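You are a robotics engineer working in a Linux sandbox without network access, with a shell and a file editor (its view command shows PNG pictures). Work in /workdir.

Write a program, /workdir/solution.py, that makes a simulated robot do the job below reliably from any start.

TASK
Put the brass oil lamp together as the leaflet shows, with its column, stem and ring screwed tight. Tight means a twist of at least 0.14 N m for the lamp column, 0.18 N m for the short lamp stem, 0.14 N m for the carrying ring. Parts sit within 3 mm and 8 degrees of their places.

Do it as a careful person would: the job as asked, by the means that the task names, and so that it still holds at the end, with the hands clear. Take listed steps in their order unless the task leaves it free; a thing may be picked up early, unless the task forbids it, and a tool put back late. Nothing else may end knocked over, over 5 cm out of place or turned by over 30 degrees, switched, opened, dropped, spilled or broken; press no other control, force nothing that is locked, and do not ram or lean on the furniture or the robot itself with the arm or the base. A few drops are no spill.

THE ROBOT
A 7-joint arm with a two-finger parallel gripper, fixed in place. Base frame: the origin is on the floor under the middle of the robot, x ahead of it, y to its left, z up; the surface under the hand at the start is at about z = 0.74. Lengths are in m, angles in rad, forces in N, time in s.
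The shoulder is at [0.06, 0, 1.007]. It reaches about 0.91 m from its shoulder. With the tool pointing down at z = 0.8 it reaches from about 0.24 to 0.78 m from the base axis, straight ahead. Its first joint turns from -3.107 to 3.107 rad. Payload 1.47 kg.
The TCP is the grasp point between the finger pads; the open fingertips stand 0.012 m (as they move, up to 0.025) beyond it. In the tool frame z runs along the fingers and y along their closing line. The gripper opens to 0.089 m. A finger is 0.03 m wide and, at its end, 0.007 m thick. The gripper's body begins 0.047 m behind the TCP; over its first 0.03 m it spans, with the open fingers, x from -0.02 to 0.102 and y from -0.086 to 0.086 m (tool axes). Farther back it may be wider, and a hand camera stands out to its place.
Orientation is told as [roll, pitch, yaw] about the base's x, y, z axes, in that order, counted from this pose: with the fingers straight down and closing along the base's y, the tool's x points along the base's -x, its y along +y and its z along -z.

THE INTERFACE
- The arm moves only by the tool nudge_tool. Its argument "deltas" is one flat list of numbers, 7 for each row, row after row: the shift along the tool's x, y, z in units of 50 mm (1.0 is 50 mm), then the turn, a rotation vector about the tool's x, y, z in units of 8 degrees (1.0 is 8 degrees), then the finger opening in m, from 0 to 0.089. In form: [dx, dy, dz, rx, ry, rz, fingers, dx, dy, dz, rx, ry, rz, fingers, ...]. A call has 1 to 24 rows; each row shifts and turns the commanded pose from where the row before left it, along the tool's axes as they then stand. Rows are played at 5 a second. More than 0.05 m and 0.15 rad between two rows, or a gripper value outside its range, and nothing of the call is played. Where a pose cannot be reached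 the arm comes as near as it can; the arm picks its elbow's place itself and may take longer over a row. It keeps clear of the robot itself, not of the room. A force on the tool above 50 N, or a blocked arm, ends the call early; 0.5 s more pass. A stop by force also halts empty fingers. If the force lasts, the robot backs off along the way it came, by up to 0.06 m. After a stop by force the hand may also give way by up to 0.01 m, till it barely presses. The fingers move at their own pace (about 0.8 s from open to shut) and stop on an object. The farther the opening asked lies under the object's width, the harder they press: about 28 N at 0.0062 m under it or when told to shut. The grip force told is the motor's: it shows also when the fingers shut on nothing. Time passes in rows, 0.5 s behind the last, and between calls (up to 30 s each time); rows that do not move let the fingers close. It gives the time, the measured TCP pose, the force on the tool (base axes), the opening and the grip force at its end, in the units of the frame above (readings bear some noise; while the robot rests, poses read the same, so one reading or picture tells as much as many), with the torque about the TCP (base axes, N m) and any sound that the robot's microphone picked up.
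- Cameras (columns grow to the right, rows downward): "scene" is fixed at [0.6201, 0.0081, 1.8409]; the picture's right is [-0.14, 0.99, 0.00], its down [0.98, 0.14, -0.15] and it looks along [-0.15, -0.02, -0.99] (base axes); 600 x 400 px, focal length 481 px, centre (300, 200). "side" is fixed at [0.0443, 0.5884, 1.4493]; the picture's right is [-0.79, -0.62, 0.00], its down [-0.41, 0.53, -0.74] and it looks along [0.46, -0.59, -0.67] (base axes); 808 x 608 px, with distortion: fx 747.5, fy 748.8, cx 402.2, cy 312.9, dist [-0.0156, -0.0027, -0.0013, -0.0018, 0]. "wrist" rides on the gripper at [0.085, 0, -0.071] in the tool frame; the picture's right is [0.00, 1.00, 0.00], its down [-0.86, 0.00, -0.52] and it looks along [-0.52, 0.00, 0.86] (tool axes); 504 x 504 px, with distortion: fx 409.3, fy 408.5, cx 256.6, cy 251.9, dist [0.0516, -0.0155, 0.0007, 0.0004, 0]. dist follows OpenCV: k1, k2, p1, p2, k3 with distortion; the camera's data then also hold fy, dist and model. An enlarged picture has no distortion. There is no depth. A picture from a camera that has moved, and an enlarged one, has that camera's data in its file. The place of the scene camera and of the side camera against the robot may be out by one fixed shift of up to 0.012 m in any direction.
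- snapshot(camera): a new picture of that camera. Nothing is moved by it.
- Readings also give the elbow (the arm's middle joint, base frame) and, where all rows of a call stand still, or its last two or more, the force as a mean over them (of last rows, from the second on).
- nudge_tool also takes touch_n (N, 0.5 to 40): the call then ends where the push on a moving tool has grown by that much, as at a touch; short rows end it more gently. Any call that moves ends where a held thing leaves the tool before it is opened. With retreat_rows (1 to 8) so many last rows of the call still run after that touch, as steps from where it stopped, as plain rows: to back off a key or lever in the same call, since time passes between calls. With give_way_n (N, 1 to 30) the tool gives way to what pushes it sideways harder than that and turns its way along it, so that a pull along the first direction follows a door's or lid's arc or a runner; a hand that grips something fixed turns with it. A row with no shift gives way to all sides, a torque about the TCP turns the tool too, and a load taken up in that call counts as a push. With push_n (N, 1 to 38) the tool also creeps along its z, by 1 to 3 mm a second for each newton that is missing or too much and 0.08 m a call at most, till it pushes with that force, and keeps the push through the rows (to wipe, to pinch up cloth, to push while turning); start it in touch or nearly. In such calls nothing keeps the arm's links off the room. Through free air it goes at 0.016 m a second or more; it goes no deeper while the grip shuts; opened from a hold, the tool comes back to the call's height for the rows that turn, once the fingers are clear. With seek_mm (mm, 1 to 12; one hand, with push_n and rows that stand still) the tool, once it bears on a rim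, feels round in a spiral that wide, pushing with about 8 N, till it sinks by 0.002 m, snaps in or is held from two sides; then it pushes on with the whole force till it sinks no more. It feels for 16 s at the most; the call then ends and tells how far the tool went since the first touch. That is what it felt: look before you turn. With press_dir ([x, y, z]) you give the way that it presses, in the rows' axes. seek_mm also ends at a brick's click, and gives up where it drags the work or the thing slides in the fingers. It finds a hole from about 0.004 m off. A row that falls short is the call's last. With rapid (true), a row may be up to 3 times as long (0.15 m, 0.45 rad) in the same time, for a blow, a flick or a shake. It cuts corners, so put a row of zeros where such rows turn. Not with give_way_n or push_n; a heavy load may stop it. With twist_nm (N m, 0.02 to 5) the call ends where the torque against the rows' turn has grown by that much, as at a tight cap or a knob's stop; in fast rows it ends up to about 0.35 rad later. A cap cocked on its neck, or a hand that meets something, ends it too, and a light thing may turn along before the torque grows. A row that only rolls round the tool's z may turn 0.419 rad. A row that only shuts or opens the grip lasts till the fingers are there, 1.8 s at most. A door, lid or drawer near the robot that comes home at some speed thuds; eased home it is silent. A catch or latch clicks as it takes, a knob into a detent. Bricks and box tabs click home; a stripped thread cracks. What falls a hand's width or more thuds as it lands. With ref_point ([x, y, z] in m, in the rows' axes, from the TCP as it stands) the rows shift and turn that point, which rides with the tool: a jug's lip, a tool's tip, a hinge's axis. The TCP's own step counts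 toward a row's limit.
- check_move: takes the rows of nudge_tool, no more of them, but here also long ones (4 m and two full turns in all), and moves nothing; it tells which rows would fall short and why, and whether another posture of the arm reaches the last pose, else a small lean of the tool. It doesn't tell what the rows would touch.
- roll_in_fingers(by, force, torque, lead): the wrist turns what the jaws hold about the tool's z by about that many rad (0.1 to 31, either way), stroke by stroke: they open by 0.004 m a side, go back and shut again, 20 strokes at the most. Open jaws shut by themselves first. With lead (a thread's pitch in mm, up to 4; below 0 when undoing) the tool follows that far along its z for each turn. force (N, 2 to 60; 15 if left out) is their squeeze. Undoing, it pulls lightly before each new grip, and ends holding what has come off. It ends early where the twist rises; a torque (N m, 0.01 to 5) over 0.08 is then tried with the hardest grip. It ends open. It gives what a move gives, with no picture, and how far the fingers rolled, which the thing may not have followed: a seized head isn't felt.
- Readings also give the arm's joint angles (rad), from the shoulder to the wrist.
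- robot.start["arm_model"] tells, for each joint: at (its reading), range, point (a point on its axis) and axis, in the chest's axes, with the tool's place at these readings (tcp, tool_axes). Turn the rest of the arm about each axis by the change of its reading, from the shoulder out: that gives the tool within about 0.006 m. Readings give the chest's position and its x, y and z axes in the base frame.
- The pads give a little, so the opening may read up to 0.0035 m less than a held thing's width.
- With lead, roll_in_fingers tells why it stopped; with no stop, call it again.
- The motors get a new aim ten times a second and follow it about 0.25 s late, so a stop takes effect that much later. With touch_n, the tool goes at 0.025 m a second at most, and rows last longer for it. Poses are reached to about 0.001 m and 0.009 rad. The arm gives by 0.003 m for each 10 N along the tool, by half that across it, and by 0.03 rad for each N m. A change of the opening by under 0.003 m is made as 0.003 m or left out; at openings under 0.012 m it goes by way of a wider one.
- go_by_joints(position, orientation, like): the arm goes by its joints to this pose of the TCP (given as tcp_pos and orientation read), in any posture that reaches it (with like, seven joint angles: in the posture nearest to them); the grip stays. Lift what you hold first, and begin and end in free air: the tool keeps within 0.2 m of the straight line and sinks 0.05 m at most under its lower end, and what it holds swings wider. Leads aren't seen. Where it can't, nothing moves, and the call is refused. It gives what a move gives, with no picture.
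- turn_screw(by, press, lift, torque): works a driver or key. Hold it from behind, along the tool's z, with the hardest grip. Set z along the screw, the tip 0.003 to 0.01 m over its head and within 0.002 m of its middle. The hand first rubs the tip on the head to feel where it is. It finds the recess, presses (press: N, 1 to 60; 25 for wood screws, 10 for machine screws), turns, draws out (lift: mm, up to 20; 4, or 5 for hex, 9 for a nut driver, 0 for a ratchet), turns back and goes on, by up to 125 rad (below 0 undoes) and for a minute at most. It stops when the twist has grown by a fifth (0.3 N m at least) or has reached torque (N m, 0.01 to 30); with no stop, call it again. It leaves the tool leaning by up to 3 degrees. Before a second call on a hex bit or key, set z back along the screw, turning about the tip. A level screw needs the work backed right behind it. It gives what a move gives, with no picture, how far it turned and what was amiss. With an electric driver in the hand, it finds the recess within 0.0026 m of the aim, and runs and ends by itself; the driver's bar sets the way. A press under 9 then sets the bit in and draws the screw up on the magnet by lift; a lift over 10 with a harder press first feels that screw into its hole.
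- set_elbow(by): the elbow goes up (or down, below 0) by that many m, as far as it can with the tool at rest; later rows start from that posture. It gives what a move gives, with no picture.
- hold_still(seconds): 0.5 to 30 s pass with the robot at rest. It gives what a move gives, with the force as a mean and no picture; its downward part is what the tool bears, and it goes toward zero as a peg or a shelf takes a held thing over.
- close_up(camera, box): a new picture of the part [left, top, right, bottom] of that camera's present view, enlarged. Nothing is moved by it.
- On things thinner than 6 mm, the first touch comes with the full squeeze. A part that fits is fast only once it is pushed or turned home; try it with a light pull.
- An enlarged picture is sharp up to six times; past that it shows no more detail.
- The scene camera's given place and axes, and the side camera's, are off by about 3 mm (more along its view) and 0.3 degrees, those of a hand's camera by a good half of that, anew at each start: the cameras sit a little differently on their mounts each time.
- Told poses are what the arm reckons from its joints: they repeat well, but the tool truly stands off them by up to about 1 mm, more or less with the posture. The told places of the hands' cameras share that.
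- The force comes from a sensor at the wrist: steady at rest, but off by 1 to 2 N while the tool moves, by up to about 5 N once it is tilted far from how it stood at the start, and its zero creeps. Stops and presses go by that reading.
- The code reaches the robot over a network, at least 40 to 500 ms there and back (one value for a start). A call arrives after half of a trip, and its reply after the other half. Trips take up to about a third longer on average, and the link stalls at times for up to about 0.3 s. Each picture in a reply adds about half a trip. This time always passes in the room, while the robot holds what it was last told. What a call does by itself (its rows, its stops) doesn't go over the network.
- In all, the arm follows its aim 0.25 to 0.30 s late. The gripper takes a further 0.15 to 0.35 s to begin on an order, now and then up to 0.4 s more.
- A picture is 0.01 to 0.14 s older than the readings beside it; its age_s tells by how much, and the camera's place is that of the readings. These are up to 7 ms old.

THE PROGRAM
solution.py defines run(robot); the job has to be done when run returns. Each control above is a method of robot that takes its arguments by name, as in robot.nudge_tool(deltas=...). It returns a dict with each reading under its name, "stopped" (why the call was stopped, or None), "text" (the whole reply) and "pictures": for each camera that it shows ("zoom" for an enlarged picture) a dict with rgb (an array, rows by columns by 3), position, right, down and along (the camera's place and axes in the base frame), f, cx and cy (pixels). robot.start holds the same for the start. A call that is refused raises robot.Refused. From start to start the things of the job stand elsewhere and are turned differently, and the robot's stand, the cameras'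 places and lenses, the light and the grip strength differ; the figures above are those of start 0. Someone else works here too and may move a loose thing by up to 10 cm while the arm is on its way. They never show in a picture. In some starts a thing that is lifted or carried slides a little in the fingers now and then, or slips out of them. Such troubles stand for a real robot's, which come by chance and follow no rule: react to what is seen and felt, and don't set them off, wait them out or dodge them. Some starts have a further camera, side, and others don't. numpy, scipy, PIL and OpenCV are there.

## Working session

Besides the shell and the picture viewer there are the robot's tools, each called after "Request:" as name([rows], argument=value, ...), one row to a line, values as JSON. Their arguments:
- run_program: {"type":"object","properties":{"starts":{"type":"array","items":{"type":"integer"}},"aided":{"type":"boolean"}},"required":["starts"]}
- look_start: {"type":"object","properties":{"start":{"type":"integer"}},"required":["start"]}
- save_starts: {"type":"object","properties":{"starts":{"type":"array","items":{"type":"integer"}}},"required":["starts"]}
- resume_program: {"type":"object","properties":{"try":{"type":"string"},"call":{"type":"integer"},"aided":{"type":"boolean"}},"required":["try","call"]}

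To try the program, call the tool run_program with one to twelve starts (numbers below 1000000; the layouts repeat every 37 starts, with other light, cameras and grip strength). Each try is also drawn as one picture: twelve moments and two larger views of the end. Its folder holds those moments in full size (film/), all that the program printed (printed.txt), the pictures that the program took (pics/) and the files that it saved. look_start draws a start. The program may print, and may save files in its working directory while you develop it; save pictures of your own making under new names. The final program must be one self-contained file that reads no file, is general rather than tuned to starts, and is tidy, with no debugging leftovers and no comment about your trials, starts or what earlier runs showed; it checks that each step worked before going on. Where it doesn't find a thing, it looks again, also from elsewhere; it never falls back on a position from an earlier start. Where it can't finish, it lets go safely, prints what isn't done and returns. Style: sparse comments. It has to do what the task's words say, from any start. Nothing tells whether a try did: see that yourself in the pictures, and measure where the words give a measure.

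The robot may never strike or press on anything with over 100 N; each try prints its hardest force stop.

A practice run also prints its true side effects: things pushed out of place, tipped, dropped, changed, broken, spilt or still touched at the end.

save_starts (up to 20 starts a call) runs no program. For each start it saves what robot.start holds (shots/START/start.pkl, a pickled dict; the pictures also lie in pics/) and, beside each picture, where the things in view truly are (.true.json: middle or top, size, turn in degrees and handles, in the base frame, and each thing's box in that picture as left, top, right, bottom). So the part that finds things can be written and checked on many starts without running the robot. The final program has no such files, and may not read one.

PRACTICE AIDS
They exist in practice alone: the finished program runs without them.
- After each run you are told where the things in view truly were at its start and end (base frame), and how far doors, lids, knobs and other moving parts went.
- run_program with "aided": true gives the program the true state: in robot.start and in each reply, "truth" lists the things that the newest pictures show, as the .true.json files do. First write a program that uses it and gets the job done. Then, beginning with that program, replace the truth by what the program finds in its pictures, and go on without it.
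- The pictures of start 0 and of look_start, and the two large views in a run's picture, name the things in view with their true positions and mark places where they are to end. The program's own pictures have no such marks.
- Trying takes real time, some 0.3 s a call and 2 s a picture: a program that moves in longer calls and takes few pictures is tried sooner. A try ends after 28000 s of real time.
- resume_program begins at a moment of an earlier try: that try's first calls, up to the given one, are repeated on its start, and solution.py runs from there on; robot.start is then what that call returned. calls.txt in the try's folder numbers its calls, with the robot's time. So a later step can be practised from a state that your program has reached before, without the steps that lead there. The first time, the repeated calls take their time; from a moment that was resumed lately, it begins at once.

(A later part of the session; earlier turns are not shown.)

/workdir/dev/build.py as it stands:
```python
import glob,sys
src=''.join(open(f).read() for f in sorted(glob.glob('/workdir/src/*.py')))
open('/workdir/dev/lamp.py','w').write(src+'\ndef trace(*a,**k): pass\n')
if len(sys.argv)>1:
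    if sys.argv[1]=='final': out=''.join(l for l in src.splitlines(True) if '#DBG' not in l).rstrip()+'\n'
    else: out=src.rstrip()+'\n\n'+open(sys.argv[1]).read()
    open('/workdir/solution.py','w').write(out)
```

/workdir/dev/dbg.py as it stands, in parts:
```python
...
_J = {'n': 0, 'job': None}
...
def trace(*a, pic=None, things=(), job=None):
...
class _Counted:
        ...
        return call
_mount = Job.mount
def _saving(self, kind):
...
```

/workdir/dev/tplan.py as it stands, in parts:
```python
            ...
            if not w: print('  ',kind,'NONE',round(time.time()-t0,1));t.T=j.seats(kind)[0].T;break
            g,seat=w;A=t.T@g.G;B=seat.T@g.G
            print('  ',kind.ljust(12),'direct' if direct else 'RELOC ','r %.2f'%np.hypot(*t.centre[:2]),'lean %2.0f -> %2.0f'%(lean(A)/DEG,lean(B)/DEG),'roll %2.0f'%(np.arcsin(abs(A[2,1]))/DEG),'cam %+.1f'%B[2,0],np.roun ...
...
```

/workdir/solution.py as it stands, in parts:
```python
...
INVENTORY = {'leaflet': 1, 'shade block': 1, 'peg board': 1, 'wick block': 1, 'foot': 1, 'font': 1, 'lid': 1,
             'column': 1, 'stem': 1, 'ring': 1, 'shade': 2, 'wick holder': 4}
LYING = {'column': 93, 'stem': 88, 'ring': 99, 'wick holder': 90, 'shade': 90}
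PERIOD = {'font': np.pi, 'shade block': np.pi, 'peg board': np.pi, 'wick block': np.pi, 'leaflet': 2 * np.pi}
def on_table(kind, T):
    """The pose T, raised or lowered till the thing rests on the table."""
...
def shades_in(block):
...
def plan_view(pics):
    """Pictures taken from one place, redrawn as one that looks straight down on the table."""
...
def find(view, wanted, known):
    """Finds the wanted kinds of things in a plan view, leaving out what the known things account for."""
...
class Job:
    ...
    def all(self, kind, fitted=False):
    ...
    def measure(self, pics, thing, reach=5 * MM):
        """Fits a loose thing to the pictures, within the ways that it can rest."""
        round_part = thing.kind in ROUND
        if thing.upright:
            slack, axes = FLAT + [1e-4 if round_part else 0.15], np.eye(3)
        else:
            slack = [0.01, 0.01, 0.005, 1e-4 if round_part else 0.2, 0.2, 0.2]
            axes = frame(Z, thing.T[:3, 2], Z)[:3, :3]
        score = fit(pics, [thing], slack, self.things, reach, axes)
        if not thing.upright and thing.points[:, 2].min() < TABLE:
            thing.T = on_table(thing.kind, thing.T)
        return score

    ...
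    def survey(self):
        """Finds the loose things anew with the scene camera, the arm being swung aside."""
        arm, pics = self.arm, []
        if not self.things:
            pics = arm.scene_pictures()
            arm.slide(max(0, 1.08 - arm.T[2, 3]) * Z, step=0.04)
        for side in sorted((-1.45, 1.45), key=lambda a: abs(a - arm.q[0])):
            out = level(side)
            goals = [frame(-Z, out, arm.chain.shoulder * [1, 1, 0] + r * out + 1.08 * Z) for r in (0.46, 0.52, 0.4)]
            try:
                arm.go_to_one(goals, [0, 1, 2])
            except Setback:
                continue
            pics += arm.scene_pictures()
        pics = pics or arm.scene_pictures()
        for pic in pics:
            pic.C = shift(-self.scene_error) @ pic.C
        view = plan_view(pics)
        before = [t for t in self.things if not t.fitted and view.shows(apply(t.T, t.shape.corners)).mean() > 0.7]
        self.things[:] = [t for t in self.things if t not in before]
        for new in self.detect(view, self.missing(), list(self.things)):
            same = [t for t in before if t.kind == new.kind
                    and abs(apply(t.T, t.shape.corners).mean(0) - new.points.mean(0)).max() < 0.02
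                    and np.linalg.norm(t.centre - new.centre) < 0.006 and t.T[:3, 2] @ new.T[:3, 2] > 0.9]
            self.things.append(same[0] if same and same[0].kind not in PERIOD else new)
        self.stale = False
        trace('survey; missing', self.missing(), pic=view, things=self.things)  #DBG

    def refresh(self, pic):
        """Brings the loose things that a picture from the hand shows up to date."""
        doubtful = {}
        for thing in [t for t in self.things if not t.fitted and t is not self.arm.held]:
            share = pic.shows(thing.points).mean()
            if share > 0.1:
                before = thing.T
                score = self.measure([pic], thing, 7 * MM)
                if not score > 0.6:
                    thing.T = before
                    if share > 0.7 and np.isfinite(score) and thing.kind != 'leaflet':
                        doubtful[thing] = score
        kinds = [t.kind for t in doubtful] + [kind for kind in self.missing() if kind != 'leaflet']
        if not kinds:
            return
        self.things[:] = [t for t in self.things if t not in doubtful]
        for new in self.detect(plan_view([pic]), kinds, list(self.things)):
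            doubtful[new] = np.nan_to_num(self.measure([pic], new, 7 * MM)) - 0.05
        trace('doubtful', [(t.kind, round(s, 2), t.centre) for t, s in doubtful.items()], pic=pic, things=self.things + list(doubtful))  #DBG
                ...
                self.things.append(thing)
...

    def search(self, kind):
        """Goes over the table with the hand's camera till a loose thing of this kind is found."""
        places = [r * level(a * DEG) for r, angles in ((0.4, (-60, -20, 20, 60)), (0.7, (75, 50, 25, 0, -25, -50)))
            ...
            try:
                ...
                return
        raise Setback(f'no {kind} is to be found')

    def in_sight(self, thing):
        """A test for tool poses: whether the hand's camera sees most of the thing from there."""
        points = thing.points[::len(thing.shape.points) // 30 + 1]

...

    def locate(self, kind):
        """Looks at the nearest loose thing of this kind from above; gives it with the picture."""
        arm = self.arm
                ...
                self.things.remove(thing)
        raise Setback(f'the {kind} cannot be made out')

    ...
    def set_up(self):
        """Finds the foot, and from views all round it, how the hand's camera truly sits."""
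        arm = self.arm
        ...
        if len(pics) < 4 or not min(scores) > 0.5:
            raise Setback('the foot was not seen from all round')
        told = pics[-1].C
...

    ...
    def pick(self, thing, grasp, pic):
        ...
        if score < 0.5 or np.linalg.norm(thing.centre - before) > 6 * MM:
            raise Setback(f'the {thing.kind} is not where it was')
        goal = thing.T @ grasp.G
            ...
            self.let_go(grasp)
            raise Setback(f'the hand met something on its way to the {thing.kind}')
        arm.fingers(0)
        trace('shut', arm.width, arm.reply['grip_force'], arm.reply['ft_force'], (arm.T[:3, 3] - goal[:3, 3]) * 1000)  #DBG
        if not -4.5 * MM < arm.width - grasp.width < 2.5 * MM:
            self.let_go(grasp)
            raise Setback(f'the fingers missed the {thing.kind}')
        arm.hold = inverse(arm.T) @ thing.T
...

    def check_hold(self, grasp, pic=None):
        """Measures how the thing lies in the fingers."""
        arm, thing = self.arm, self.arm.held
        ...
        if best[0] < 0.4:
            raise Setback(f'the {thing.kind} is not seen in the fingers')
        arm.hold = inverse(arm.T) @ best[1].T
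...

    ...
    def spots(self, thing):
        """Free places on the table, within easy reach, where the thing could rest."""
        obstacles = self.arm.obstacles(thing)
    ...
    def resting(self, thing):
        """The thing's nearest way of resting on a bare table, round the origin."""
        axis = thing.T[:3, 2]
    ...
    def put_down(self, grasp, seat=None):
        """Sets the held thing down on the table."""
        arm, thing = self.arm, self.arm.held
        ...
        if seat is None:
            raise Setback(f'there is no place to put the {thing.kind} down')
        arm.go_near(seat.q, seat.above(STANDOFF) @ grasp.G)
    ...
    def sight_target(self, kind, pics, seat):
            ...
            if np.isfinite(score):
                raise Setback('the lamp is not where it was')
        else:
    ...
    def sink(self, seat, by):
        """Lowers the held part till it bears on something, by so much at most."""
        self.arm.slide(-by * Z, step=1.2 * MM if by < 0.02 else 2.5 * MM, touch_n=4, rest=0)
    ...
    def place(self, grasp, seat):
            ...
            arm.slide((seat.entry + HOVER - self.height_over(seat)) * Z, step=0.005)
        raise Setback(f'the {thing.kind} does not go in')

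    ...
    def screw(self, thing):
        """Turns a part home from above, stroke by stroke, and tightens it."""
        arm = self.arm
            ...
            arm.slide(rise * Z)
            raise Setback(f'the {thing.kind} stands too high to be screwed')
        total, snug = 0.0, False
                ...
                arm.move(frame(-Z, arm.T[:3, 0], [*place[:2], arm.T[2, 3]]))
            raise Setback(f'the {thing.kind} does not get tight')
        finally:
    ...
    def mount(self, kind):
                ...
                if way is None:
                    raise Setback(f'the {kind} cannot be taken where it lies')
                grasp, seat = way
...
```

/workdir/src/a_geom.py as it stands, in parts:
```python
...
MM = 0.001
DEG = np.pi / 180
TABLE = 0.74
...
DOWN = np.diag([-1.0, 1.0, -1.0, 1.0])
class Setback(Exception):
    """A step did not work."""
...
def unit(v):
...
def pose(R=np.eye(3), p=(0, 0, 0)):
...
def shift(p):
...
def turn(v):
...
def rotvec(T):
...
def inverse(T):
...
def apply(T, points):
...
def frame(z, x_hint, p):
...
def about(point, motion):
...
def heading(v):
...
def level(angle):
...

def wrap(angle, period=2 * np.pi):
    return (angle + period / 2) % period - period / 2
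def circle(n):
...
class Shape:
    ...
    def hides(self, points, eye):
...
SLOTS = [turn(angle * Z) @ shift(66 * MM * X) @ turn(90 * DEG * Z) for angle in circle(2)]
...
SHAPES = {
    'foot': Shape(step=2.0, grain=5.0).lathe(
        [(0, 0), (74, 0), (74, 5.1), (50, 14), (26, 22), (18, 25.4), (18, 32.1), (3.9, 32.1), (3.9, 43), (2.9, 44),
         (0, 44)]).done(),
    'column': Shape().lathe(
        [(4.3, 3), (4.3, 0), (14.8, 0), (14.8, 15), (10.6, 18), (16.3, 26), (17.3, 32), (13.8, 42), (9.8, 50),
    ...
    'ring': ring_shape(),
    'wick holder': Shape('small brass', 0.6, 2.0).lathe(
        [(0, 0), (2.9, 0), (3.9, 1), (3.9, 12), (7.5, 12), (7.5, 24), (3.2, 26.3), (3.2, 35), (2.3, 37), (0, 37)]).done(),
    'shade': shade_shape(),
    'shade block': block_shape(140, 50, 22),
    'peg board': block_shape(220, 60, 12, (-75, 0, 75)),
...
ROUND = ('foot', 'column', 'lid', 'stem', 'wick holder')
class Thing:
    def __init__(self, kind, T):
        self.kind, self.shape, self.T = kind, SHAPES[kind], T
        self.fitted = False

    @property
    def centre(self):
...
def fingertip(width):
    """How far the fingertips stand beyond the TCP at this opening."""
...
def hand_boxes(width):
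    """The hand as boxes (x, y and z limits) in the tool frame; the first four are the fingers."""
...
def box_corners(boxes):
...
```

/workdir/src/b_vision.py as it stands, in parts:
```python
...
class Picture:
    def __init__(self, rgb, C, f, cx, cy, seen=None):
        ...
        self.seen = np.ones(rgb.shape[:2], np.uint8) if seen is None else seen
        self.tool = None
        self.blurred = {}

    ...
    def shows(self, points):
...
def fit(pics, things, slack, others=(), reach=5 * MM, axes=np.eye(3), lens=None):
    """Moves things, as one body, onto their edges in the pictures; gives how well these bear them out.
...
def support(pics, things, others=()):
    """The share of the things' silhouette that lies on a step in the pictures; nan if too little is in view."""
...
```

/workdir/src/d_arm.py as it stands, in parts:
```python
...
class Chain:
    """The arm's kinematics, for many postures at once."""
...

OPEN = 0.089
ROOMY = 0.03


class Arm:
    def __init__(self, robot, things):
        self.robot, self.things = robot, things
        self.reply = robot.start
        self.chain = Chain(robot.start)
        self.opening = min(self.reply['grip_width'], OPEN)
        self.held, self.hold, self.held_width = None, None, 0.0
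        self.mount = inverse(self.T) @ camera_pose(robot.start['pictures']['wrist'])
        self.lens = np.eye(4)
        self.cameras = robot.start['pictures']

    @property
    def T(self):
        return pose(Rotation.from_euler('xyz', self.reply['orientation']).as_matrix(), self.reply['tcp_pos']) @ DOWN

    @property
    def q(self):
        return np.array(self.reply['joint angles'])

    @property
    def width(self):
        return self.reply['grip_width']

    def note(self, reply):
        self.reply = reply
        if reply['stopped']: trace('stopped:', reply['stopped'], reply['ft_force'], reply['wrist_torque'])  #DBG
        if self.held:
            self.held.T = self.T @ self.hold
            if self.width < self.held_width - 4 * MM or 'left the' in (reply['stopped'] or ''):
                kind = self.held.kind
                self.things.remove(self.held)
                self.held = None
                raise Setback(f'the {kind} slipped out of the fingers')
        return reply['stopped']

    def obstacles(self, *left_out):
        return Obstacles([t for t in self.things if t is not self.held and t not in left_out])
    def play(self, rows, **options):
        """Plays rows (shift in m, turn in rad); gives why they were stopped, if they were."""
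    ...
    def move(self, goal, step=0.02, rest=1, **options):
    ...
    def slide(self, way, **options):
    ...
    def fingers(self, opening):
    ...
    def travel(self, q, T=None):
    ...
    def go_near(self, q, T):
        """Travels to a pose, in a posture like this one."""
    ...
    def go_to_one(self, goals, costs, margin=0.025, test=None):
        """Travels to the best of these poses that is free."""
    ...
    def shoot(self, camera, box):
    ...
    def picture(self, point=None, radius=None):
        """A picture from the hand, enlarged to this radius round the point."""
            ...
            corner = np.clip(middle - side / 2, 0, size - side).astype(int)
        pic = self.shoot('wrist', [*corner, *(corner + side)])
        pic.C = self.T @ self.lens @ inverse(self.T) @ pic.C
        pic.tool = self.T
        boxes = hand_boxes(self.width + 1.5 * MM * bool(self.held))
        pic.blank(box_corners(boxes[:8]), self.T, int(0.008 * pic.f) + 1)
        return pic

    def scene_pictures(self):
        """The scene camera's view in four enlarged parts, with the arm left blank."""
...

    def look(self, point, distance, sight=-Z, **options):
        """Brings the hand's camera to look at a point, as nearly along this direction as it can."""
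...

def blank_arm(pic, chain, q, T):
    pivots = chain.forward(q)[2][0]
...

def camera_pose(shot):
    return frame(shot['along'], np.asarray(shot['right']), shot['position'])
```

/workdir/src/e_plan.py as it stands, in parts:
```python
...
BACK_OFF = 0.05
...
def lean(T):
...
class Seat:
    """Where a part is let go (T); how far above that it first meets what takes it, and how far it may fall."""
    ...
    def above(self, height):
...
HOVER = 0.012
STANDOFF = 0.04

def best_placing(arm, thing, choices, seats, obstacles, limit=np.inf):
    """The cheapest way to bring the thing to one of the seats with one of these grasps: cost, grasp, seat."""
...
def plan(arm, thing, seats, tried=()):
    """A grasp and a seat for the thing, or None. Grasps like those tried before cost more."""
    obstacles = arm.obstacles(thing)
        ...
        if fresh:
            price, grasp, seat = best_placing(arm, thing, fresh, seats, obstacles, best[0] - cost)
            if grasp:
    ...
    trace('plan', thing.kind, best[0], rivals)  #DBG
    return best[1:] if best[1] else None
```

```bash
cd /workdir; python3 - <<'E'
s=open('src/d_arm.py').read()
old=s[s.index('OPEN = 0.089'):s.index('    def obstacles(self')]
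new='''OPEN = 0.089
ROOMY = 0.03
HAND_CAMERA = np.array([0.085, 0, -0.071])


def tool_pose(reply):
    return pose(Rotation.from_euler('xyz', reply['orientation']).as_matrix(), reply['tcp_pos']) @ DOWN


def camera_pose(shot):
    return frame(shot['along'], np.asarray(shot['right']), shot['position'])


class Arm:
    def __init__(self, robot, things):
        self.robot, self.things, self.cameras = robot, things, robot.start['pictures']
        self.reply, self.T = robot.start, tool_pose(robot.start)
        self.chain = Chain(robot.start)
        self.opening = min(self.width, OPEN)
        self.held, self.hold, self.held_width = None, None, 0.0
        told = camera_pose(self.cameras['wrist'])
        self.mount = pose((inverse(self.T) @ told)[:3, :3], HAND_CAMERA)
        self.offsets = [told[:3, 3] - apply(self.T, HAND_CAMERA)]
        self.lens = np.eye(4)

    @property
    def q(self):
        return np.array(self.reply['joint angles'])

    @property
    def width(self):
        return self.reply['grip_width']

    def note(self, reply):
        self.reply, self.T = reply, tool_pose(reply)
        if reply['stopped']: trace('stopped:', reply['stopped'][:90], reply['ft_force'], reply['wrist_torque'])  #DBG
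        if 'sound' in reply['text'] or 'heard' in reply['text']: trace('SOUND', reply['text'][-400:])  #DBG
        if self.held:
            self.held.T = self.T @ self.hold
            if self.width < self.held_width - 6 * MM or 'left the' in (reply['stopped'] or ''):
                trace('DROP', reply['text'])  #DBG
                kind = self.held.kind
                self.things.remove(self.held)
                self.held = None
                raise Setback(f'the {kind} slipped out of the fingers')
        return reply['stopped']

'''
s=s.replace(old,new)
old=s[s.index("        pic = self.shoot('wrist'"):s.index('        boxes = hand_boxes(self.width + 1.5')]
new='''        pic = self.shoot('wrist', [*corner, *(corner + side)])
        self.offsets.append(pic.eye - apply(self.T, HAND_CAMERA))
        told = shift(-np.median(self.offsets, axis=0)) @ pic.C
        pic.C, self.T = told @ self.lens, told @ inverse(self.mount)
        pic.tool = self.T  #DBG
        if self.held:
            self.held.T = self.T @ self.hold
'''
s=s.replace(old,new)
old=s[s.index('    def look(self'):s.index('def blank_arm')]
new='''    def look(self, point, distance, sights=(-Z,), **options):
        """Brings the hand's camera to look at a point, as nearly along one of these directions as it can."""
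        goals, costs = [], []
        directions = [-Z] + [slanted(a, b) for a in np.array([15, 30, 45, 60]) * DEG for b in circle(12)]
        for direction, roll, nearer in itertools.product(directions, circle(12), (1.0, 0.8)):
            eye = frame(direction, level(roll), point - direction * distance * nearer)
            goals.append(eye @ inverse(self.mount))
            costs.append(2.5 * np.arccos(np.clip(np.max(sights @ direction), -1, 1)) + 3 * (1 - nearer))
        self.go_to_one(goals, costs, **options)


'''
s=s.replace(old,new)
s=s[:s.rindex('def camera_pose')].rstrip()+'\n\n\n'
open('src/d_arm.py','w').write(s)
s=open('src/a_geom.py').read()
s=s.replace('''def wrap(angle''','''def slanted(lean, angle):
    """The direction that leans so far from straight down, toward this heading."""
    return np.sin(lean) * level(angle) - np.cos(lean) * Z


def swung(a, b):
    """The least turn that takes direction a to b."""
    axis = np.cross(a, b)
    return turn(unit(axis) * np.arctan2(np.linalg.norm(axis), a @ b))


def wrap(angle''')
s=s.replace("        self.fitted = False\n","        self.fitted = self.tight = self.checked = False\n")
open('src/a_geom.py','w').write(s)
s=open('src/b_vision.py').read()
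s=s.replace("        self.tool = None\n","        self.tool = None  #DBG\n")
open('src/b_vision.py','w').write(s)
E
cat > src/f_job.py <<'E'
# ---------------------------------------------------------------- knowing where things are

FLAT = [0.01, 0.01, 0.0006, 0.003, 0.003]
FIXED = 1e-4
AXIAL = ('foot', 'column', 'lid', 'stem')
ON_FONT = ('font', 'wick holder', 'shade')


class Bench:
    """What is known of the things on the table, and the looks that keep it so."""

    def __init__(self, robot):
        self.things = []
        self.arm = Arm(robot, self.things)
        self.scene_error = np.zeros(3)
        self.emptied = []
        self.stale, self.lamp_moved = True, False

    def loose(self, kind):
        return [t for t in self.things if t.kind == kind and not t.fitted]

    def lamp(self, *kinds):
        return [t for t in self.things if t.fitted and (t.kind in kinds or not kinds)]

    def missing(self):
        kinds = [t.kind for t in self.things]
        return [kind for kind, n in INVENTORY.items() for _ in range(n - kinds.count(kind))]

    def trial(self, pics, things, slack, reach=5 * MM, axes=np.eye(3), guess=np.eye(4)):
        """How well these things fit the pictures at best, and the motion that takes them there."""
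        copies = [Thing(t.kind, guess @ t.T) for t in things]
        score = fit(pics, copies, slack, [t for t in self.things if t not in things], reach, axes)
        return score, copies[0].T @ inverse(things[0].T)

    def measure(self, pics, thing, reach=5 * MM):
        """Fits a loose thing to the pictures, within the ways that it can rest."""
        spin = FIXED if thing.kind in ROUND else 0.2
        if thing.upright:
            slack, axes = FLAT + [spin], np.eye(3)
        else:
            slack, axes = [0.01, 0.01, 0.005, spin, 0.2, 0.2], frame(Z, thing.T[:3, 2], Z)[:3, :3]
        score = fit(pics, [thing], slack, self.things, reach, axes)
        if not thing.upright and thing.points[:, 2].min() < TABLE:
            thing.T = on_table(thing.kind, thing.T)
        return score

    def detect(self, view, kinds, known):
        found = find(view, [kind for kind in kinds if SHAPES[kind].colour in ('paper', 'wood')], known)
        for block in [t for t in known + found if t.kind == 'shade block']:
            for T in shades_in(block):
                places = [t.T[:3, 3] for t in known + found if t.kind == 'shade'] + self.emptied
                if (kinds.count('shade') > sum(t.kind == 'shade' for t in found)
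                        and all(np.linalg.norm(place - T[:3, 3]) > 0.03 for place in places)):
                    found.append(Thing('shade', T))
        left = list(kinds)
        for thing in found:
            left.remove(thing.kind)
        return found + find(view, [kind for kind in left if 'brass' in SHAPES[kind].colour], known + found)

    def overview(self):
        """The table as the scene camera shows it, the arm being swung aside."""
        arm, pics = self.arm, []
        if not self.things:
            pics = arm.scene_pictures()
            arm.slide(max(0, 1.08 - arm.T[2, 3]) * Z, step=0.04)
        for side in sorted((-1.45, 1.45), key=lambda a: abs(a - arm.q[0])):
            out = level(side)
            goals = [frame(-Z, out, arm.chain.shoulder * [1, 1, 0] + r * out + 1.08 * Z) for r in (0.46, 0.52, 0.4)]
            try:
                arm.go_to_one(goals, [0, 1, 2])
            except Setback:
                continue
            pics += arm.scene_pictures()
        pics = pics or arm.scene_pictures()
        for pic in pics:
            pic.C = shift(-self.scene_error) @ pic.C
        return plan_view(pics)

    def survey(self):
        """Finds the loose things anew."""
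        view = self.overview()
        before = [t for t in self.things if not t.fitted and t is not self.arm.held
                  and view.shows(apply(t.T, t.shape.corners)).mean() > 0.7]
        self.things[:] = [t for t in self.things if t not in before]
        for new in self.detect(view, self.missing(), list(self.things)):
            same = [t for t in before if t.kind == new.kind and t.kind not in PERIOD
                    and np.linalg.norm(t.centre - new.centre) < 0.006 and t.T[:3, 2] @ new.T[:3, 2] > 0.9]
            self.things.append(same[0] if same else new)
        self.stale = False
        trace('survey; missing', self.missing(), pic=view, things=self.things)  #DBG

    def refresh(self, pic):
        """Brings the loose things that a picture from the hand shows up to date."""
        doubtful = {}
        for thing in [t for t in self.things if not t.fitted and t is not self.arm.held]:
            share = pic.shows(thing.points).mean()
            if share > 0.1:
                before = thing.T
                score = self.measure([pic], thing, 7 * MM)
                if not score > 0.6:
                    thing.T = before
                    if share > 0.7 and np.isfinite(score) and thing.kind != 'leaflet':
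                        doubtful[thing] = score
        kinds = [t.kind for t in doubtful] + [kind for kind in self.missing() if kind != 'leaflet']
        if not kinds:
            return
        self.things[:] = [t for t in self.things if t not in doubtful]
        for new in self.detect(plan_view([pic]), kinds, list(self.things)):
            doubtful[new] = np.nan_to_num(self.measure([pic], new, 7 * MM)) - 0.05
        trace('doubtful', [(t.kind, round(float(s), 2), t.centre) for t, s in doubtful.items()], pic=pic, things=self.things + list(doubtful))  #DBG
        for thing in sorted(doubtful, key=doubtful.get, reverse=True):
            twin = any(t.kind == thing.kind and np.linalg.norm(t.centre - thing.centre) < 0.014 for t in self.things)
            if thing.kind in self.missing() and doubtful[thing] > 0.3 and not twin:
                self.things.append(thing)
        self.stale = self.stale or any(t.kind in self.missing() for t in doubtful)

    def search(self, kind):
        """Goes over the table with the hand's camera till a loose thing of this kind is found."""
        places = [r * level(a * DEG) for r, angles in ((0.4, (-60, -20, 20, 60)), (0.7, (75, 50, 25, 0, -25, -50)))
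                  for a in angles]
        for tilt, place in itertools.product((0, 0.55), places):
            try:
                self.arm.look(place + TABLE * Z, 0.45, [slanted(tilt, heading(place) + np.pi / 2)])
            except Setback:
                continue
            self.refresh(self.arm.picture())
            if self.loose(kind):
                return
        raise Setback(f'no {kind} is to be found')

    def in_sight(self, thing):
        """A test for tool poses: whether the hand's camera sees most of the thing from there."""
        points = thing.points[::len(thing.shape.points) // 30 + 1]
        others = [t for t in self.things if t not in (thing, self.arm.held) and t.points[:, 2].max() > TABLE + 0.03]

        def hidden(eye):
            return np.any([t.shape.hides(apply(inverse(t.T), points), apply(inverse(t.T), eye)) for t in others], 0)

        anyway = np.all([hidden(thing.centre - 0.3 * slanted(0.7, angle)) for angle in circle(6)], 0)
        return lambda T: np.mean(hidden((T @ self.arm.mount)[:3, 3]) & ~anyway) < 0.3

    def locate(self, kind, tried=()):
        """Looks at the nearest loose thing of this kind from above; gives it with the picture."""
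        arm = self.arm
        if self.stale or not self.loose(kind):
            self.survey()
        if not self.loose(kind):
            self.search(kind)
        thing = min(self.loose(kind), key=lambda t: np.linalg.norm(t.centre - arm.chain.shoulder)
                    + 0.15 * sum(np.linalg.norm(T[:3, 3] - t.centre) < 0.03 for T in tried))
        sights = [-Z]
        if kind == 'shade' and thing.upright:
            sights = [slanted(0.5, heading(side * thing.T[:3, 1])) for side in (-1, 1)]
        for _ in range(2):
            arm.look(thing.centre, 0.28, sights, test=self.in_sight(thing))
            self.refresh(arm.picture())
            if self.stale or not self.loose(kind):
                break
            place = thing.centre
            thing = min(self.loose(kind), key=lambda t: np.linalg.norm(t.centre - place))
            if np.linalg.norm(thing.centre - place) < 0.06:
                pic = arm.picture(thing.centre, thing.shape.radius + 0.012)
                score = self.measure([pic], thing)
                trace('locate', kind, score, thing.centre, lean(thing.T @ DOWN) / DEG, pic=pic, things=[thing])  #DBG
                if score > 0.55:
                    return thing, pic
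                self.things.remove(thing)
                break
        raise Setback(f'the {kind} cannot be made out')

    def set_up(self):
        """Finds the foot, and from views all round it, how the hand's camera truly sits."""
        arm = self.arm
        arm.fingers(OPEN)
        if not self.things:
            self.survey()
            self.match_cameras()
        foot, pic = self.locate('foot')
        pics = [pic]
        out = unit((foot.centre - arm.chain.shoulder) * [1, 1, 0])
        leans = np.arange(0, 41, 5) * DEG
        for height, rolls in ((0.16, (2.0, -2.0)), (0.07, (-2.0, 0, 2.0))):
            arm.go_to_one([frame(slanted(a, heading(out)), out, foot.centre) @ shift(-(height + 0.008) * Z)
                           for a in leans], 10 * leans, margin=0.015)
            for roll in rolls:
                try:
                    arm.travel(np.r_[arm.q[:6], roll], arm.T @ turn((roll - arm.q[6]) * Z))
                except Setback:
                    continue
                pics.append(arm.picture(foot.centre, 0.085))
        scores = [self.trial([pic], [foot], FLAT + [FIXED], 4 * MM)[0] for pic in pics]
        if len(pics) < 4 or not np.min(scores) > 0.6:
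            raise Setback('the foot was not seen from all round')
        told = pic.C
        score = fit(pics, [foot], [0.005, 0.005, 0.0003, 1e-3, 1e-3, FIXED], lens=[0.001] * 3 + [0.004] * 3)
        arm.lens = arm.lens @ inverse(told) @ pic.C
        foot.T = shift([*foot.T[:2, 3], TABLE])
        foot.fitted = foot.checked = True
        trace('lens', score, scores, arm.lens[:3, 3] * 1000, rotvec(arm.lens) / DEG, foot.T[:3, 3], self.scene_error, np.median(arm.offsets, 0) * 1000)  #DBG

    def match_cameras(self):
        """Takes the scene camera's error from where the hand's camera sees the foot."""
        for foot in self.loose('foot'):
            self.arm.look(foot.centre, 0.3)
            score, motion = self.trial([self.arm.picture()], [foot], [0.02, 0.02, 0.0003, 1e-3, 1e-3, FIXED], 0.022)
            if score > 0.7:
                self.scene_error = (foot.centre - apply(motion, foot.centre)) * [1, 1, 0]
                for thing in self.things:
                    thing.T = shift(-self.scene_error) @ thing.T

    def track_lamp(self, pics, reach=8 * MM):
        """Fits the lamp to the pictures; its font may have turned as well."""
        core = [t for t in self.lamp(*AXIAL) if t.checked]
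        score, motion = self.trial(pics, core, [reach, reach, 0.3 * MM] + [FIXED] * 3, reach)
        way = (apply(motion, core[0].centre) - core[0].centre) * [1, 1, 0]
        self.lamp_moved = not score > 0.55
        trace('track', score, way * 1000)  #DBG
        if self.lamp_moved:
            raise Setback('the lamp is not where it was')
        for thing in self.lamp():
            thing.T = shift(way) @ thing.T
        for font in self.lamp('font'):
            best = (0, 0)
            for angle in sorted(np.arange(-80, 91, 10) * DEG, key=abs):
                score, motion = self.trial(pics, [font], [0.4 * MM] * 3 + [0.002, 0.002, 0.1], 7 * MM,
                                           guess=about(font.centre, turn(angle * Z)))
                best = max(best, (np.nan_to_num(score), rotvec(motion)[2]))
                if best[0] > 0.75:
                    break
            trace('font turned', best[0], best[1] / DEG, angle / DEG)  #DBG
            for thing in self.lamp(*ON_FONT):
                thing.T = about(font.centre, turn(best[1] * Z)) @ thing.T

    def find_lamp(self):
        arm, foot = self.arm, self.lamp('foot')[0]
        for take in (self.lamp_view, self.overview):
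            known = [t for t in self.things if not t.fitted and np.linalg.norm(t.centre - foot.centre) > 0.2]
            for seen in find(take(), ['foot'], known):
                way = (seen.centre - foot.centre) * [1, 1, 0]
                for thing in self.lamp():
                    thing.T = shift(way) @ thing.T
                arm.look(foot.centre, 0.42)
                try:
                    return self.track_lamp([arm.picture()], 0.022)
                except Setback:
                    continue
        raise Setback('the lamp is not to be found')

    def lamp_view(self):
        self.arm.look(self.lamp('foot')[0].centre, 0.45)
        return plan_view([self.arm.picture()])


# ---------------------------------------------------------------- the job

PITCH = 1.25 * MM
THREAD = 3 * PITCH
# For each screwed part: the twist asked for, and the width and the fingertips' height at which it is turned.
SCREWED = {'column': (0.14, 32, 56.5), 'stem': (0.18, 27, 19), 'ring': (0.14, 8, 33)}
# For each part on the lamp's axis: its height above the table, and how far it slides over the part below.
STACK = {'column': (32, 12), 'font': (92, 65.5), 'lid': (126, 31.5), 'stem': (146, 11.5), 'ring': (196, 12)}
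STEPS = ['column', 'font', 'lid', 'stem', 'ring'] + ['wick holder'] * 4 + ['shade'] * 2


class Job(Bench):
    def __init__(self, robot):
        super().__init__(robot)
        self.grasp, self.tried, self.misses = None, [], 0
        self.hold_score = 1.0
        self.finished = False

    def to_do(self):
        left = list(STEPS)
        for thing in self.lamp(*STEPS):
            if thing.checked:
                left.remove(thing.kind)
        return left

    def step(self):
        unchecked = [t for t in self.lamp() if not t.checked]
        if not self.lamp():
            self.set_up()
        elif self.lamp_moved:
            self.find_lamp()
        elif self.arm.held:
            self.deliver()
        elif unchecked and unchecked[0].kind in SCREWED and not unchecked[0].tight:
            self.screw(unchecked[0])
        elif unchecked:
            self.confirm(unchecked[0])
        elif self.to_do():
            self.fetch(self.to_do()[0])
        else:
            self.inspect()

    def work(self):
        """Goes step by step till the lamp is finished, or till too many steps in a row have brought nothing."""
        least, idle, reason = len(STEPS), 0, 'it made no headway'
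        while not self.finished and idle < 30:
            try:
                self.step()
            except Setback as setback:
                trace('SETBACK', setback)  #DBG
                reason = setback
            idle += 1
            if len(self.to_do()) < least:
                least, idle, self.tried = len(self.to_do()), 0, []
        return None if self.finished else reason

    # ------------------------------------------------------------ taking and putting down

    def fetch(self, kind):
        thing, pic = self.locate(kind, self.tried)
        grasp = (plan(self.arm, thing, self.seats(kind), self.tried)
                 or plan(self.arm, thing, self.spots(thing), self.tried))
        self.tried.append(thing.T @ grasp.G if grasp else shift(thing.centre))
        if grasp is None:
            raise Setback(f'the {kind} cannot be taken where it lies')
        self.pick(thing, grasp, pic)

    def pick(self, thing, grasp, pic):
        arm, self.grasp = self.arm, grasp
        arm.fingers(grasp.opening)
        arm.go_near(grasp.q, thing.T @ grasp.G @ shift(-BACK_OFF * Z))
        before = thing.centre
        close = arm.picture(thing.centre, thing.shape.radius + 0.012)
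        self.measure([pic, close], thing, 3 * MM)
        score = support([close], [thing], self.things)
        trace('pick', thing.kind, score, (thing.centre - before) * 1000, 'lean', lean(arm.T) / DEG, grasp.pad, grasp.width, arm.q, pic=close, things=[thing])  #DBG
        if score < 0.5 or np.linalg.norm(thing.centre - before) > 6 * MM:
            raise Setback(f'the {thing.kind} is not where it was')
        goal = thing.T @ grasp.G
        lowest = apply(goal, box_corners(grasp.shut[:2]))[..., 2].min()
        goal = shift(max(0, TABLE + 1.0 * MM - lowest) * Z) @ goal
        arm.move(goal @ shift(-0.035 * Z), rest=0)
        if arm.move(goal, step=0.004, touch_n=7) and np.linalg.norm(arm.T[:3, 3] - goal[:3, 3]) > 2.5 * MM:
            self.let_go()
            raise Setback(f'the hand met something on its way to the {thing.kind}')
        arm.fingers(0)
        trace('shut', arm.width, arm.reply['grip_force'], arm.reply['ft_force'], (arm.T[:3, 3] - goal[:3, 3]) * 1000)  #DBG
        if not -4.5 * MM < arm.width - grasp.width < 2.5 * MM:
            self.let_go()
            raise Setback(f'the fingers missed the {thing.kind}')
        arm.hold = inverse(arm.T) @ thing.T
        arm.hold[1, 3] = inverse(grasp.G)[1, 3]
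        arm.held, arm.held_width = thing, arm.width
        self.hold_score, self.misses = 1.0, 0
        if thing.kind == 'shade':
            self.emptied.append(thing.T[:3, 3])
        arm.slide(0.04 * Z, step=0.01)
        self.check_hold()

    def check_hold(self):
        """Measures how the thing lies in the fingers."""
        arm, thing, grasp = self.arm, self.arm.held, self.grasp
        pics, axes = [arm.picture(thing.centre, thing.shape.radius + 0.012)], arm.T[:3, :3]
        score, motion = self.trial(pics, [thing], [0.6 * MM, 0.3 * MM, 0.6 * MM, 0.006, 0.015, 0.006], 2 * MM, axes)
        firm = score  #DBG
        if score < min(0.85, self.hold_score - 0.08):
            pivot, bar = apply(arm.T, (grasp.pad[0], 0, fingertip(grasp.width) - grasp.pad[1])), score + 0.08
            for angle, drop in itertools.product((0, -12, 12, -25, 25, -40, 40), (0, 0.007)):
                guess = shift(-drop * Z) @ about(pivot, turn(angle * DEG * axes[:, 1]))
                slid = self.trial(pics, [thing], [4 * MM, 0.5 * MM, 4 * MM, 0.02, 0.15, 0.02], 5 * MM, axes, guess)
                if slid[0] > bar:
                    score, motion = slid
                    bar = score + 0.02
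        trace('hold', thing.kind, firm, score, (apply(motion, thing.centre) - thing.centre) @ axes * 1000, rotvec(motion) @ axes / DEG, arm.width, pic=pics[0], things=[Thing(thing.kind, motion @ thing.T)])  #DBG
        if score < 0.4:
            self.misses += 2
            raise Setback(f'the {thing.kind} is not seen in the fingers')
        thing.T, self.hold_score = motion @ thing.T, np.nan_to_num(score)
        arm.hold = inverse(arm.T) @ thing.T
        grasp.G = inverse(arm.hold)

    def let_go(self):
        arm = self.arm
        arm.held = None
        arm.fingers(self.grasp.opening)
        arm.move(arm.T @ shift(-BACK_OFF * Z), step=0.012)

    def spots(self, thing, rest=None):
        """Free places on the table, within easy reach, where the thing could rest."""
        obstacles = self.arm.obstacles(thing)
        hull = ConvexHull([t.centre[:2] for t in self.things if t is not thing]).equations
        places = np.array([self.arm.chain.shoulder * [1, 1, 0] + r * level(a * DEG) + (TABLE + 0.01) * Z
                           for r in np.arange(0.3, 0.66, 0.03) for a in range(-75, 76, 4)])
        room = obstacles.tree.query(places)[0] - thing.shape.radius
        outside = (places[:, :2] @ hull[:, :2].T + hull[:, 2]).max(1)
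        prices = 25 * np.maximum(0.06 - room, 0) + 30 * np.maximum(outside + 0.02, 0)
        prices += np.linalg.norm(places - thing.centre, axis=1) + 100 * ((room < 0.012) | (outside > 0.01))
        rest, seats, chosen = resting(thing) if rest is None else rest, [], []
        for i in np.argsort(prices):
            if prices[i] < 100 and len(chosen) < 5 and all(np.linalg.norm(places[i] - p) > 0.06 for p in chosen):
                chosen.append(places[i])
                for angle in circle(12):
                    T = on_table(thing.kind, shift(places[i]) @ turn(angle * Z) @ rest)
                    seats.append(Seat(T, 0.0, 2 * MM, prices[i] + 1.0 * (1 + T[:3, 2] @ unit(places[i] * [1, 1, 0]))))
        return seats

    def placing(self, seats):
        return best_placing(self.arm, [(0, self.grasp)], seats, self.arm.obstacles())[2] if seats else None

    def put_down(self):
        """Sets the held thing down on the table."""
        arm, thing, grasp = self.arm, self.arm.held, self.grasp
        hanging = swung(arm.T[:3, 2], -Z) @ shift(-thing.centre) @ thing.T
        raised = [Seat(seat.above(0.01), 0.0, price=seat.price) for seat in self.spots(thing, hanging)]
        seat = self.placing(self.spots(thing)) or self.placing(raised)
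        if seat is None:
            raise Setback(f'there is no place to put the {thing.kind} down')
        arm.go_near(seat.q, seat.above(STANDOFF) @ grasp.G)
        arm.move(seat.above(8 * MM) @ grasp.G, step=0.012)
        arm.slide(-0.024 * Z, step=1.5 * MM, touch_n=4, rest=0)
        thing.T = on_table(thing.kind, shift(thing.centre) @ resting(thing))
        trace('put down', thing.kind, thing.centre)  #DBG
        self.let_go()

    # ------------------------------------------------------------ fitting parts

    def seats(self, kind):
        foot = self.lamp('foot')[0].T
        if kind in STACK:
            height, entry = np.multiply(STACK[kind], MM)
            free = THREAD * (kind in SCREWED)
            across = heading(foot[:3, 3] - self.arm.chain.shoulder) + np.pi / 2
            return [Seat(shift(foot[:3, 3] + (height + free) * Z) @ turn(a * Z), entry - free,
                         price=(kind == 'font') * abs(wrap(a - across, np.pi))) for a in circle(24)]
        font = self.lamp('font')[0].T
        if kind == 'wick holder':
            seats = [Seat(font @ cup @ shift(24 * MM * Z) @ turn(a * Z), 12 * MM, 2 * MM)
                     for cup in CUPS for a in circle(18)]
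        else:
            seats = [Seat(font @ slot @ shift(18 * MM * Z) @ turn(a * Z), 18 * MM) for slot in SLOTS for a in circle(2)]
        return [seat for seat in seats if all(np.linalg.norm(t.T[:2, 3] - seat.T[:2, 3]) > 0.02 for t in self.lamp(kind))]

    def deliver(self):
        arm, thing = self.arm, self.arm.held
        seat = self.placing(self.seats(thing.kind)) if self.misses < 4 else None
        if seat is None:
            return self.put_down()
        self.misses += 1
        self.aim(seat)
        if not self.insert(seat):
            arm.slide((seat.entry + HOVER - self.height_over(seat)) * Z, step=0.005)
            raise Setback(f'the {thing.kind} does not go in')
        thing.T, thing.fitted = seat.T, True
        self.let_go()

    def aim(self, seat):
        """Brings the held part over its seat, measuring both on the way."""
        arm, grasp, kind = self.arm, self.grasp, self.arm.held.kind
        arm.go_near(seat.q, seat.above(seat.entry + STANDOFF) @ grasp.G)
        planned, pics = grasp.G, []
        for height, radius in ((STANDOFF, 0.075), (HOVER, 0.06)):
            if pics:
                arm.move(seat.above(seat.entry + height) @ grasp.G, step=0.012)
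            pics.append(arm.picture(seat.above(seat.entry)[:3, 3], radius))
            self.check_hold()
            if (np.linalg.norm(rotvec(inverse(planned) @ grasp.G)) > 4 * DEG
                    or np.linalg.norm(planned[:3, 3] - grasp.G[:3, 3]) > 3 * MM):
                self.misses -= 0.5
                raise Setback(f'the {kind} has shifted in the fingers')
        parts = self.lamp(*AXIAL) if kind in STACK else self.lamp('font')
        slack = [2 * MM, 2 * MM, 0.4 * MM] + ([FIXED] * 3 if kind in STACK else [0.004, 0.004, 0.03])
        score, motion = self.trial(pics, parts, slack, 3 * MM)
        trace('target', score, (apply(motion, seat.T[:3, 3]) - seat.T[:3, 3]) * 1000, rotvec(motion) / DEG, arm.q, pic=pics[-1], things=[Thing(t.kind, motion @ t.T) for t in parts] + [arm.held])  #DBG
        if score < 0.45:
            self.lamp_moved = True
            arm.slide(STANDOFF * Z)
            raise Setback('the lamp is not where it was')
        if np.isfinite(score):
            seat.T = motion @ seat.T

    def height_over(self, seat):
        return self.arm.held.T[2, 3] - seat.T[2, 3]

    def sink(self, seat, by):
        """Lowers the held part till it bears on something, by so much at most."""
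        far = by > 0.02
        self.arm.slide(-by * Z, step=(2.5 if far else 1.2) * MM, touch_n=6 if far else 4, rest=0)
        trace('sink', by, self.height_over(seat) * 1000, self.arm.reply['ft_force'], self.arm.reply['wrist_torque'])  #DBG
        return self.height_over(seat)

    def insert(self, seat):
        arm = self.arm
        entered = seat.entry - min(5 * MM, seat.entry / 2)
        for _ in range(2):
            arm.move(seat.above(seat.entry + 2.5 * MM) @ self.grasp.G, step=0.005)
        height = self.sink(seat, min(seat.entry + 4.5 * MM, 0.015))
        if height > entered:
            arm.play([np.zeros(6)] * 2, push_n=8, seek_mm=3, press_dir=(-Z @ arm.T[:3, :3]).tolist())
            height = self.height_over(seat)
            trace('SEEK', height * 1000, (arm.held.T[:3, 3] - seat.T[:3, 3]) @ arm.T[:3, :3] * 1000)  #DBG
        for _ in range(3):
            if entered >= height > seat.fall + 1.5 * MM:
                height = self.sink(seat, height + 2 * MM)
        return height <= seat.fall + 2.5 * MM

    # ------------------------------------------------------------ screwing

    def twist(self, thing, angle, rate, torque, lead=PITCH):
        """Turns the gripped part along its thread; gives how far, and whether the twist rose to this torque."""
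        arm, start, n = self.arm, self.arm.T, int(abs(angle) / rate) + 1
        stopped = arm.play([np.array([0, 0, lead / (2 * np.pi), 0, 0, 1]) * angle / n] * n, twist_nm=torque)
        turned = wrap(rotvec(inverse(start) @ arm.T)[2] - angle / 2) + angle / 2
        thing.T = shift(-turned * lead / (2 * np.pi) * Z) @ thing.T @ turn(-turned * Z)
        trace('twist', angle, turned, arm.reply['wrist_torque'], arm.reply['ft_force'], arm.T[:3, 3] * 1000, arm.width, arm.q[6])  #DBG
        return turned, 'torque' in (stopped or '')

    def roll(self, angle):
        n = int(abs(angle) / 0.41) + 1
        self.arm.play([np.array([0, 0, 0, 0, 0, angle / n])] * n)

    def screw(self, thing):
        """Turns a part home from above, stroke by stroke, and tightens it."""
        arm = self.arm
        asked, width, tips = SCREWED[thing.kind]
        width, flat = width * MM, thing.kind == 'ring'
        clear, rise = 0.058 if flat else width + 0.012, 0.07 if thing.kind == 'column' else 0.045
        place = thing.T[:3, 3] + (tips * MM + fingertip(width)) * Z
        yaw = heading(place - arm.chain.shoulder) + (0.4 if flat else 2.7)
        if flat:
            yaw -= (yaw - heading(thing.T[:3, 0])) % np.pi
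        grip = frame(-Z, level(yaw), place)
        arm.fingers(clear)
        arm.go_to_one([shift(rise * Z) @ grip], [0], margin=0.004)
        try:
            arm.move(shift(0.008 * Z) @ grip, step=0.015)
            if arm.move(grip, step=0.002, touch_n=5) and arm.T[2, 3] > place[2] + 2.5 * MM:
                raise Setback(f'the {thing.kind} stands too high to be screwed')
            snug = False
            for stroke in range(16 if flat else 10):
                arm.fingers(0)
                if not -4.5 * MM < arm.width - width < 3 * MM:
                    raise Setback(f'the fingers missed the {thing.kind}')
                if flat and not stroke:
                    wanted = heading(self.lamp('font')[0].T[:3, 0]) - 5 * DEG
                    self.twist(thing, -((wanted - heading(thing.T[:3, 0])) % np.pi), 0.35, 0.1, lead=0)
                if snug:
                    arm.slide(-2 * MM * Z)
                    turned, thing.tight = self.twist(thing, min(2.8 - arm.q[6], 0.8), 0.025, 1.6 * asked)
                    arm.slide(2 * MM * Z)
                    if thing.tight:
                        return
                    snug = False
                else:
                    turned, snug = self.twist(thing, 2.8 - arm.q[6], 0.35, 0.1)
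                arm.fingers(clear)
                back = np.pi * (arm.q[6] > 0.35) if flat else max(arm.q[6] - 1.5, 0) if snug else arm.q[6] + 2.8
                if back:
                    self.roll(-back)
            raise Setback(f'the {thing.kind} does not get tight')
        finally:
            arm.fingers(clear)
            arm.slide(rise * Z)

    # ------------------------------------------------------------ checking

    def proper_place(self, thing):
        """Where a fitted part belongs, turned as it is."""
        if thing.kind not in STACK:
            return thing.T
        place = self.lamp('foot')[0].T[:3, 3] + STACK[thing.kind][0] * MM * Z
        return shift(place) @ turn(heading(thing.T[:3, 0]) * Z)

    def sits_right(self, pics, thing):
        """Whether the pictures show a part in its place, and where they show it, if anywhere near."""
        guess = self.proper_place(thing) @ inverse(thing.T)
        spin = FIXED if thing.kind in ROUND else 0.1
        score, motion = self.trial(pics, [thing], [0.4 * MM, 0.4 * MM, 4 * MM, 0.01, 0.01, spin], guess=guess)
        off = (motion @ thing.T)[:3, 3] - (guess @ thing.T)[:3, 3]
        trace('sits', thing.kind, score, off * 1000, rotvec(motion @ inverse(guess)) / DEG, pic=pics[-1], things=[Thing(thing.kind, motion @ thing.T)])  #DBG
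        return score > 0.55 and np.linalg.norm(off) < 2.5 * MM

    def side_look(self, thing, angles):
        arm = self.arm
        arm.look(thing.centre, 0.25, [slanted(45 * DEG, angle) for angle in angles], test=self.in_sight(thing))
        self.track_lamp([arm.picture()])
        return arm.picture(thing.centre, thing.shape.radius + 0.02)

    def confirm(self, thing):
        """Looks whether a part sits in its place; one that does not is taken as loose again."""
        pic = self.side_look(thing, circle(12))
        thing.checked = self.sits_right([pic], thing)
        if not thing.checked:
            pic = self.side_look(thing, heading(pic.C[:3, 2]) + np.array([-1.5, 1.5]))
            thing.checked = self.sits_right([pic], thing)
        if thing.checked:
            thing.T = self.proper_place(thing)
            return
        self.things.remove(thing)
        raise Setback(f'the {thing.kind} does not sit in its place')

    def inspect(self):
        self.finished = True


def resting(thing):
    """The thing's nearest way of resting on a bare table, round the origin."""
    axis = thing.T[:3, 2]
    stands = thing.kind not in LYING or (axis[2] > 0.7 and thing.kind not in ('ring', 'shade'))
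    tilt = 0 if stands else LYING[thing.kind] * DEG
    return swung(axis, -slanted(tilt, heading(-axis))) @ shift(-thing.centre) @ thing.T


def run(robot):
    job = Job(robot)
    trace(job=job)  #DBG
    reason = job.work()
    if reason:
        print(f'Not done: {", ".join(job.to_do())}; {reason}.')
E
python3 - <<'E'
s=open('/workdir/src/e_plan.py').read()
s=s.replace("def best_placing(arm, thing, choices,","def best_placing(arm, choices,").replace("best_placing(arm, thing, fresh,","best_placing(arm, fresh,")
s=s.replace('''"""A grasp and a seat for the thing, or None. Grasps like those tried before cost more."""''','''"""A grasp that brings the thing to one of the seats, or None. Grasps like those tried before cost more."""''')
s=s.replace("    return best[1:] if best[1] else None","    if best[1]: best[1].seat = best[2]  #DBG\n    return best[1]")
open('/workdir/src/e_plan.py','w').write(s)
s=open('/workdir/dev/dbg.py').read()
s=s[:s.index('_mount = Job.mount')]+'''_step = Job.step
def _saving(self):
    a = self.arm
    robot, a.robot = a.robot, None
    cams, a.cameras = a.cameras, {k: dict(v, rgb=np.zeros(v['rgb'].shape[:2] + (0,), np.uint8)) for k, v in a.cameras.items()}
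    shapes = [t.shape for t in self.things]
    for t in self.things: t.shape = None
    enc = lambda o: None if o is None else dict(o.__dict__)
    pickle.dump(dict(things=[enc(t) for t in self.things], arm={k: v for k, v in a.__dict__.items() if k not in ('things', 'chain', 'held')}, chain=enc(a.chain),
                     held=self.things.index(a.held) if a.held else None, grasp=self.grasp and {k: v for k, v in self.grasp.__dict__.items() if k != 'seat'},
                     rest={k: v for k, v in self.__dict__.items() if k not in ('things', 'arm', 'grasp')}, calls=_J.get('calls', 0), n=_J['n']), open('state_%d.pkl' % _J.get('calls', 0), 'wb'))
    for t, s in zip(self.things, shapes): t.shape = s
    a.robot, a.cameras = robot, cams
    trace('--')
    return _step(self)
Job.step = _saving
def _restore(path, robot):
    S = pickle.load(open(path, 'rb'))
    def make(c, d):
        o = c.__new__(c); o.__dict__.update(d); return o
    job = make(Job, S['rest']); job.things = [make(Thing, dict(d, shape=SHAPES[d['kind']])) for d in S['things']]
    job.grasp = S['grasp'] and make(Grasp, S['grasp'])
    job.arm = make(Arm, dict(S['arm'], things=job.things, chain=make(Chain, S['chain']), robot=robot, held=None if S['held'] is None else job.things[S['held']]))
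    _J['calls'], _J['n'] = S['calls'], S['n']
    return job
_run = run
def run(robot):
    robot = _Counted(robot)
    if 'arm_model' in robot.start: return _run(robot)
    job = _restore(open('/workdir/dev/resume.txt').read().strip(), robot)
    trace(job=job)
    print(job.work())
'''
open('/workdir/dev/dbg.py','w').write(s)
s=open('/workdir/dev/tplan.py').read()
s=s.replace("j.all(","j.loose(").replace("g,seat=w;","g,seat=w,w.seat;")
open('/workdir/dev/tplan.py','w').write(s)
E
python3 dev/build.py dev/dbg.py; python3 -m pyflakes solution.py 2>/dev/null; python3 -c "import solution"
```

```text
(no output)
```

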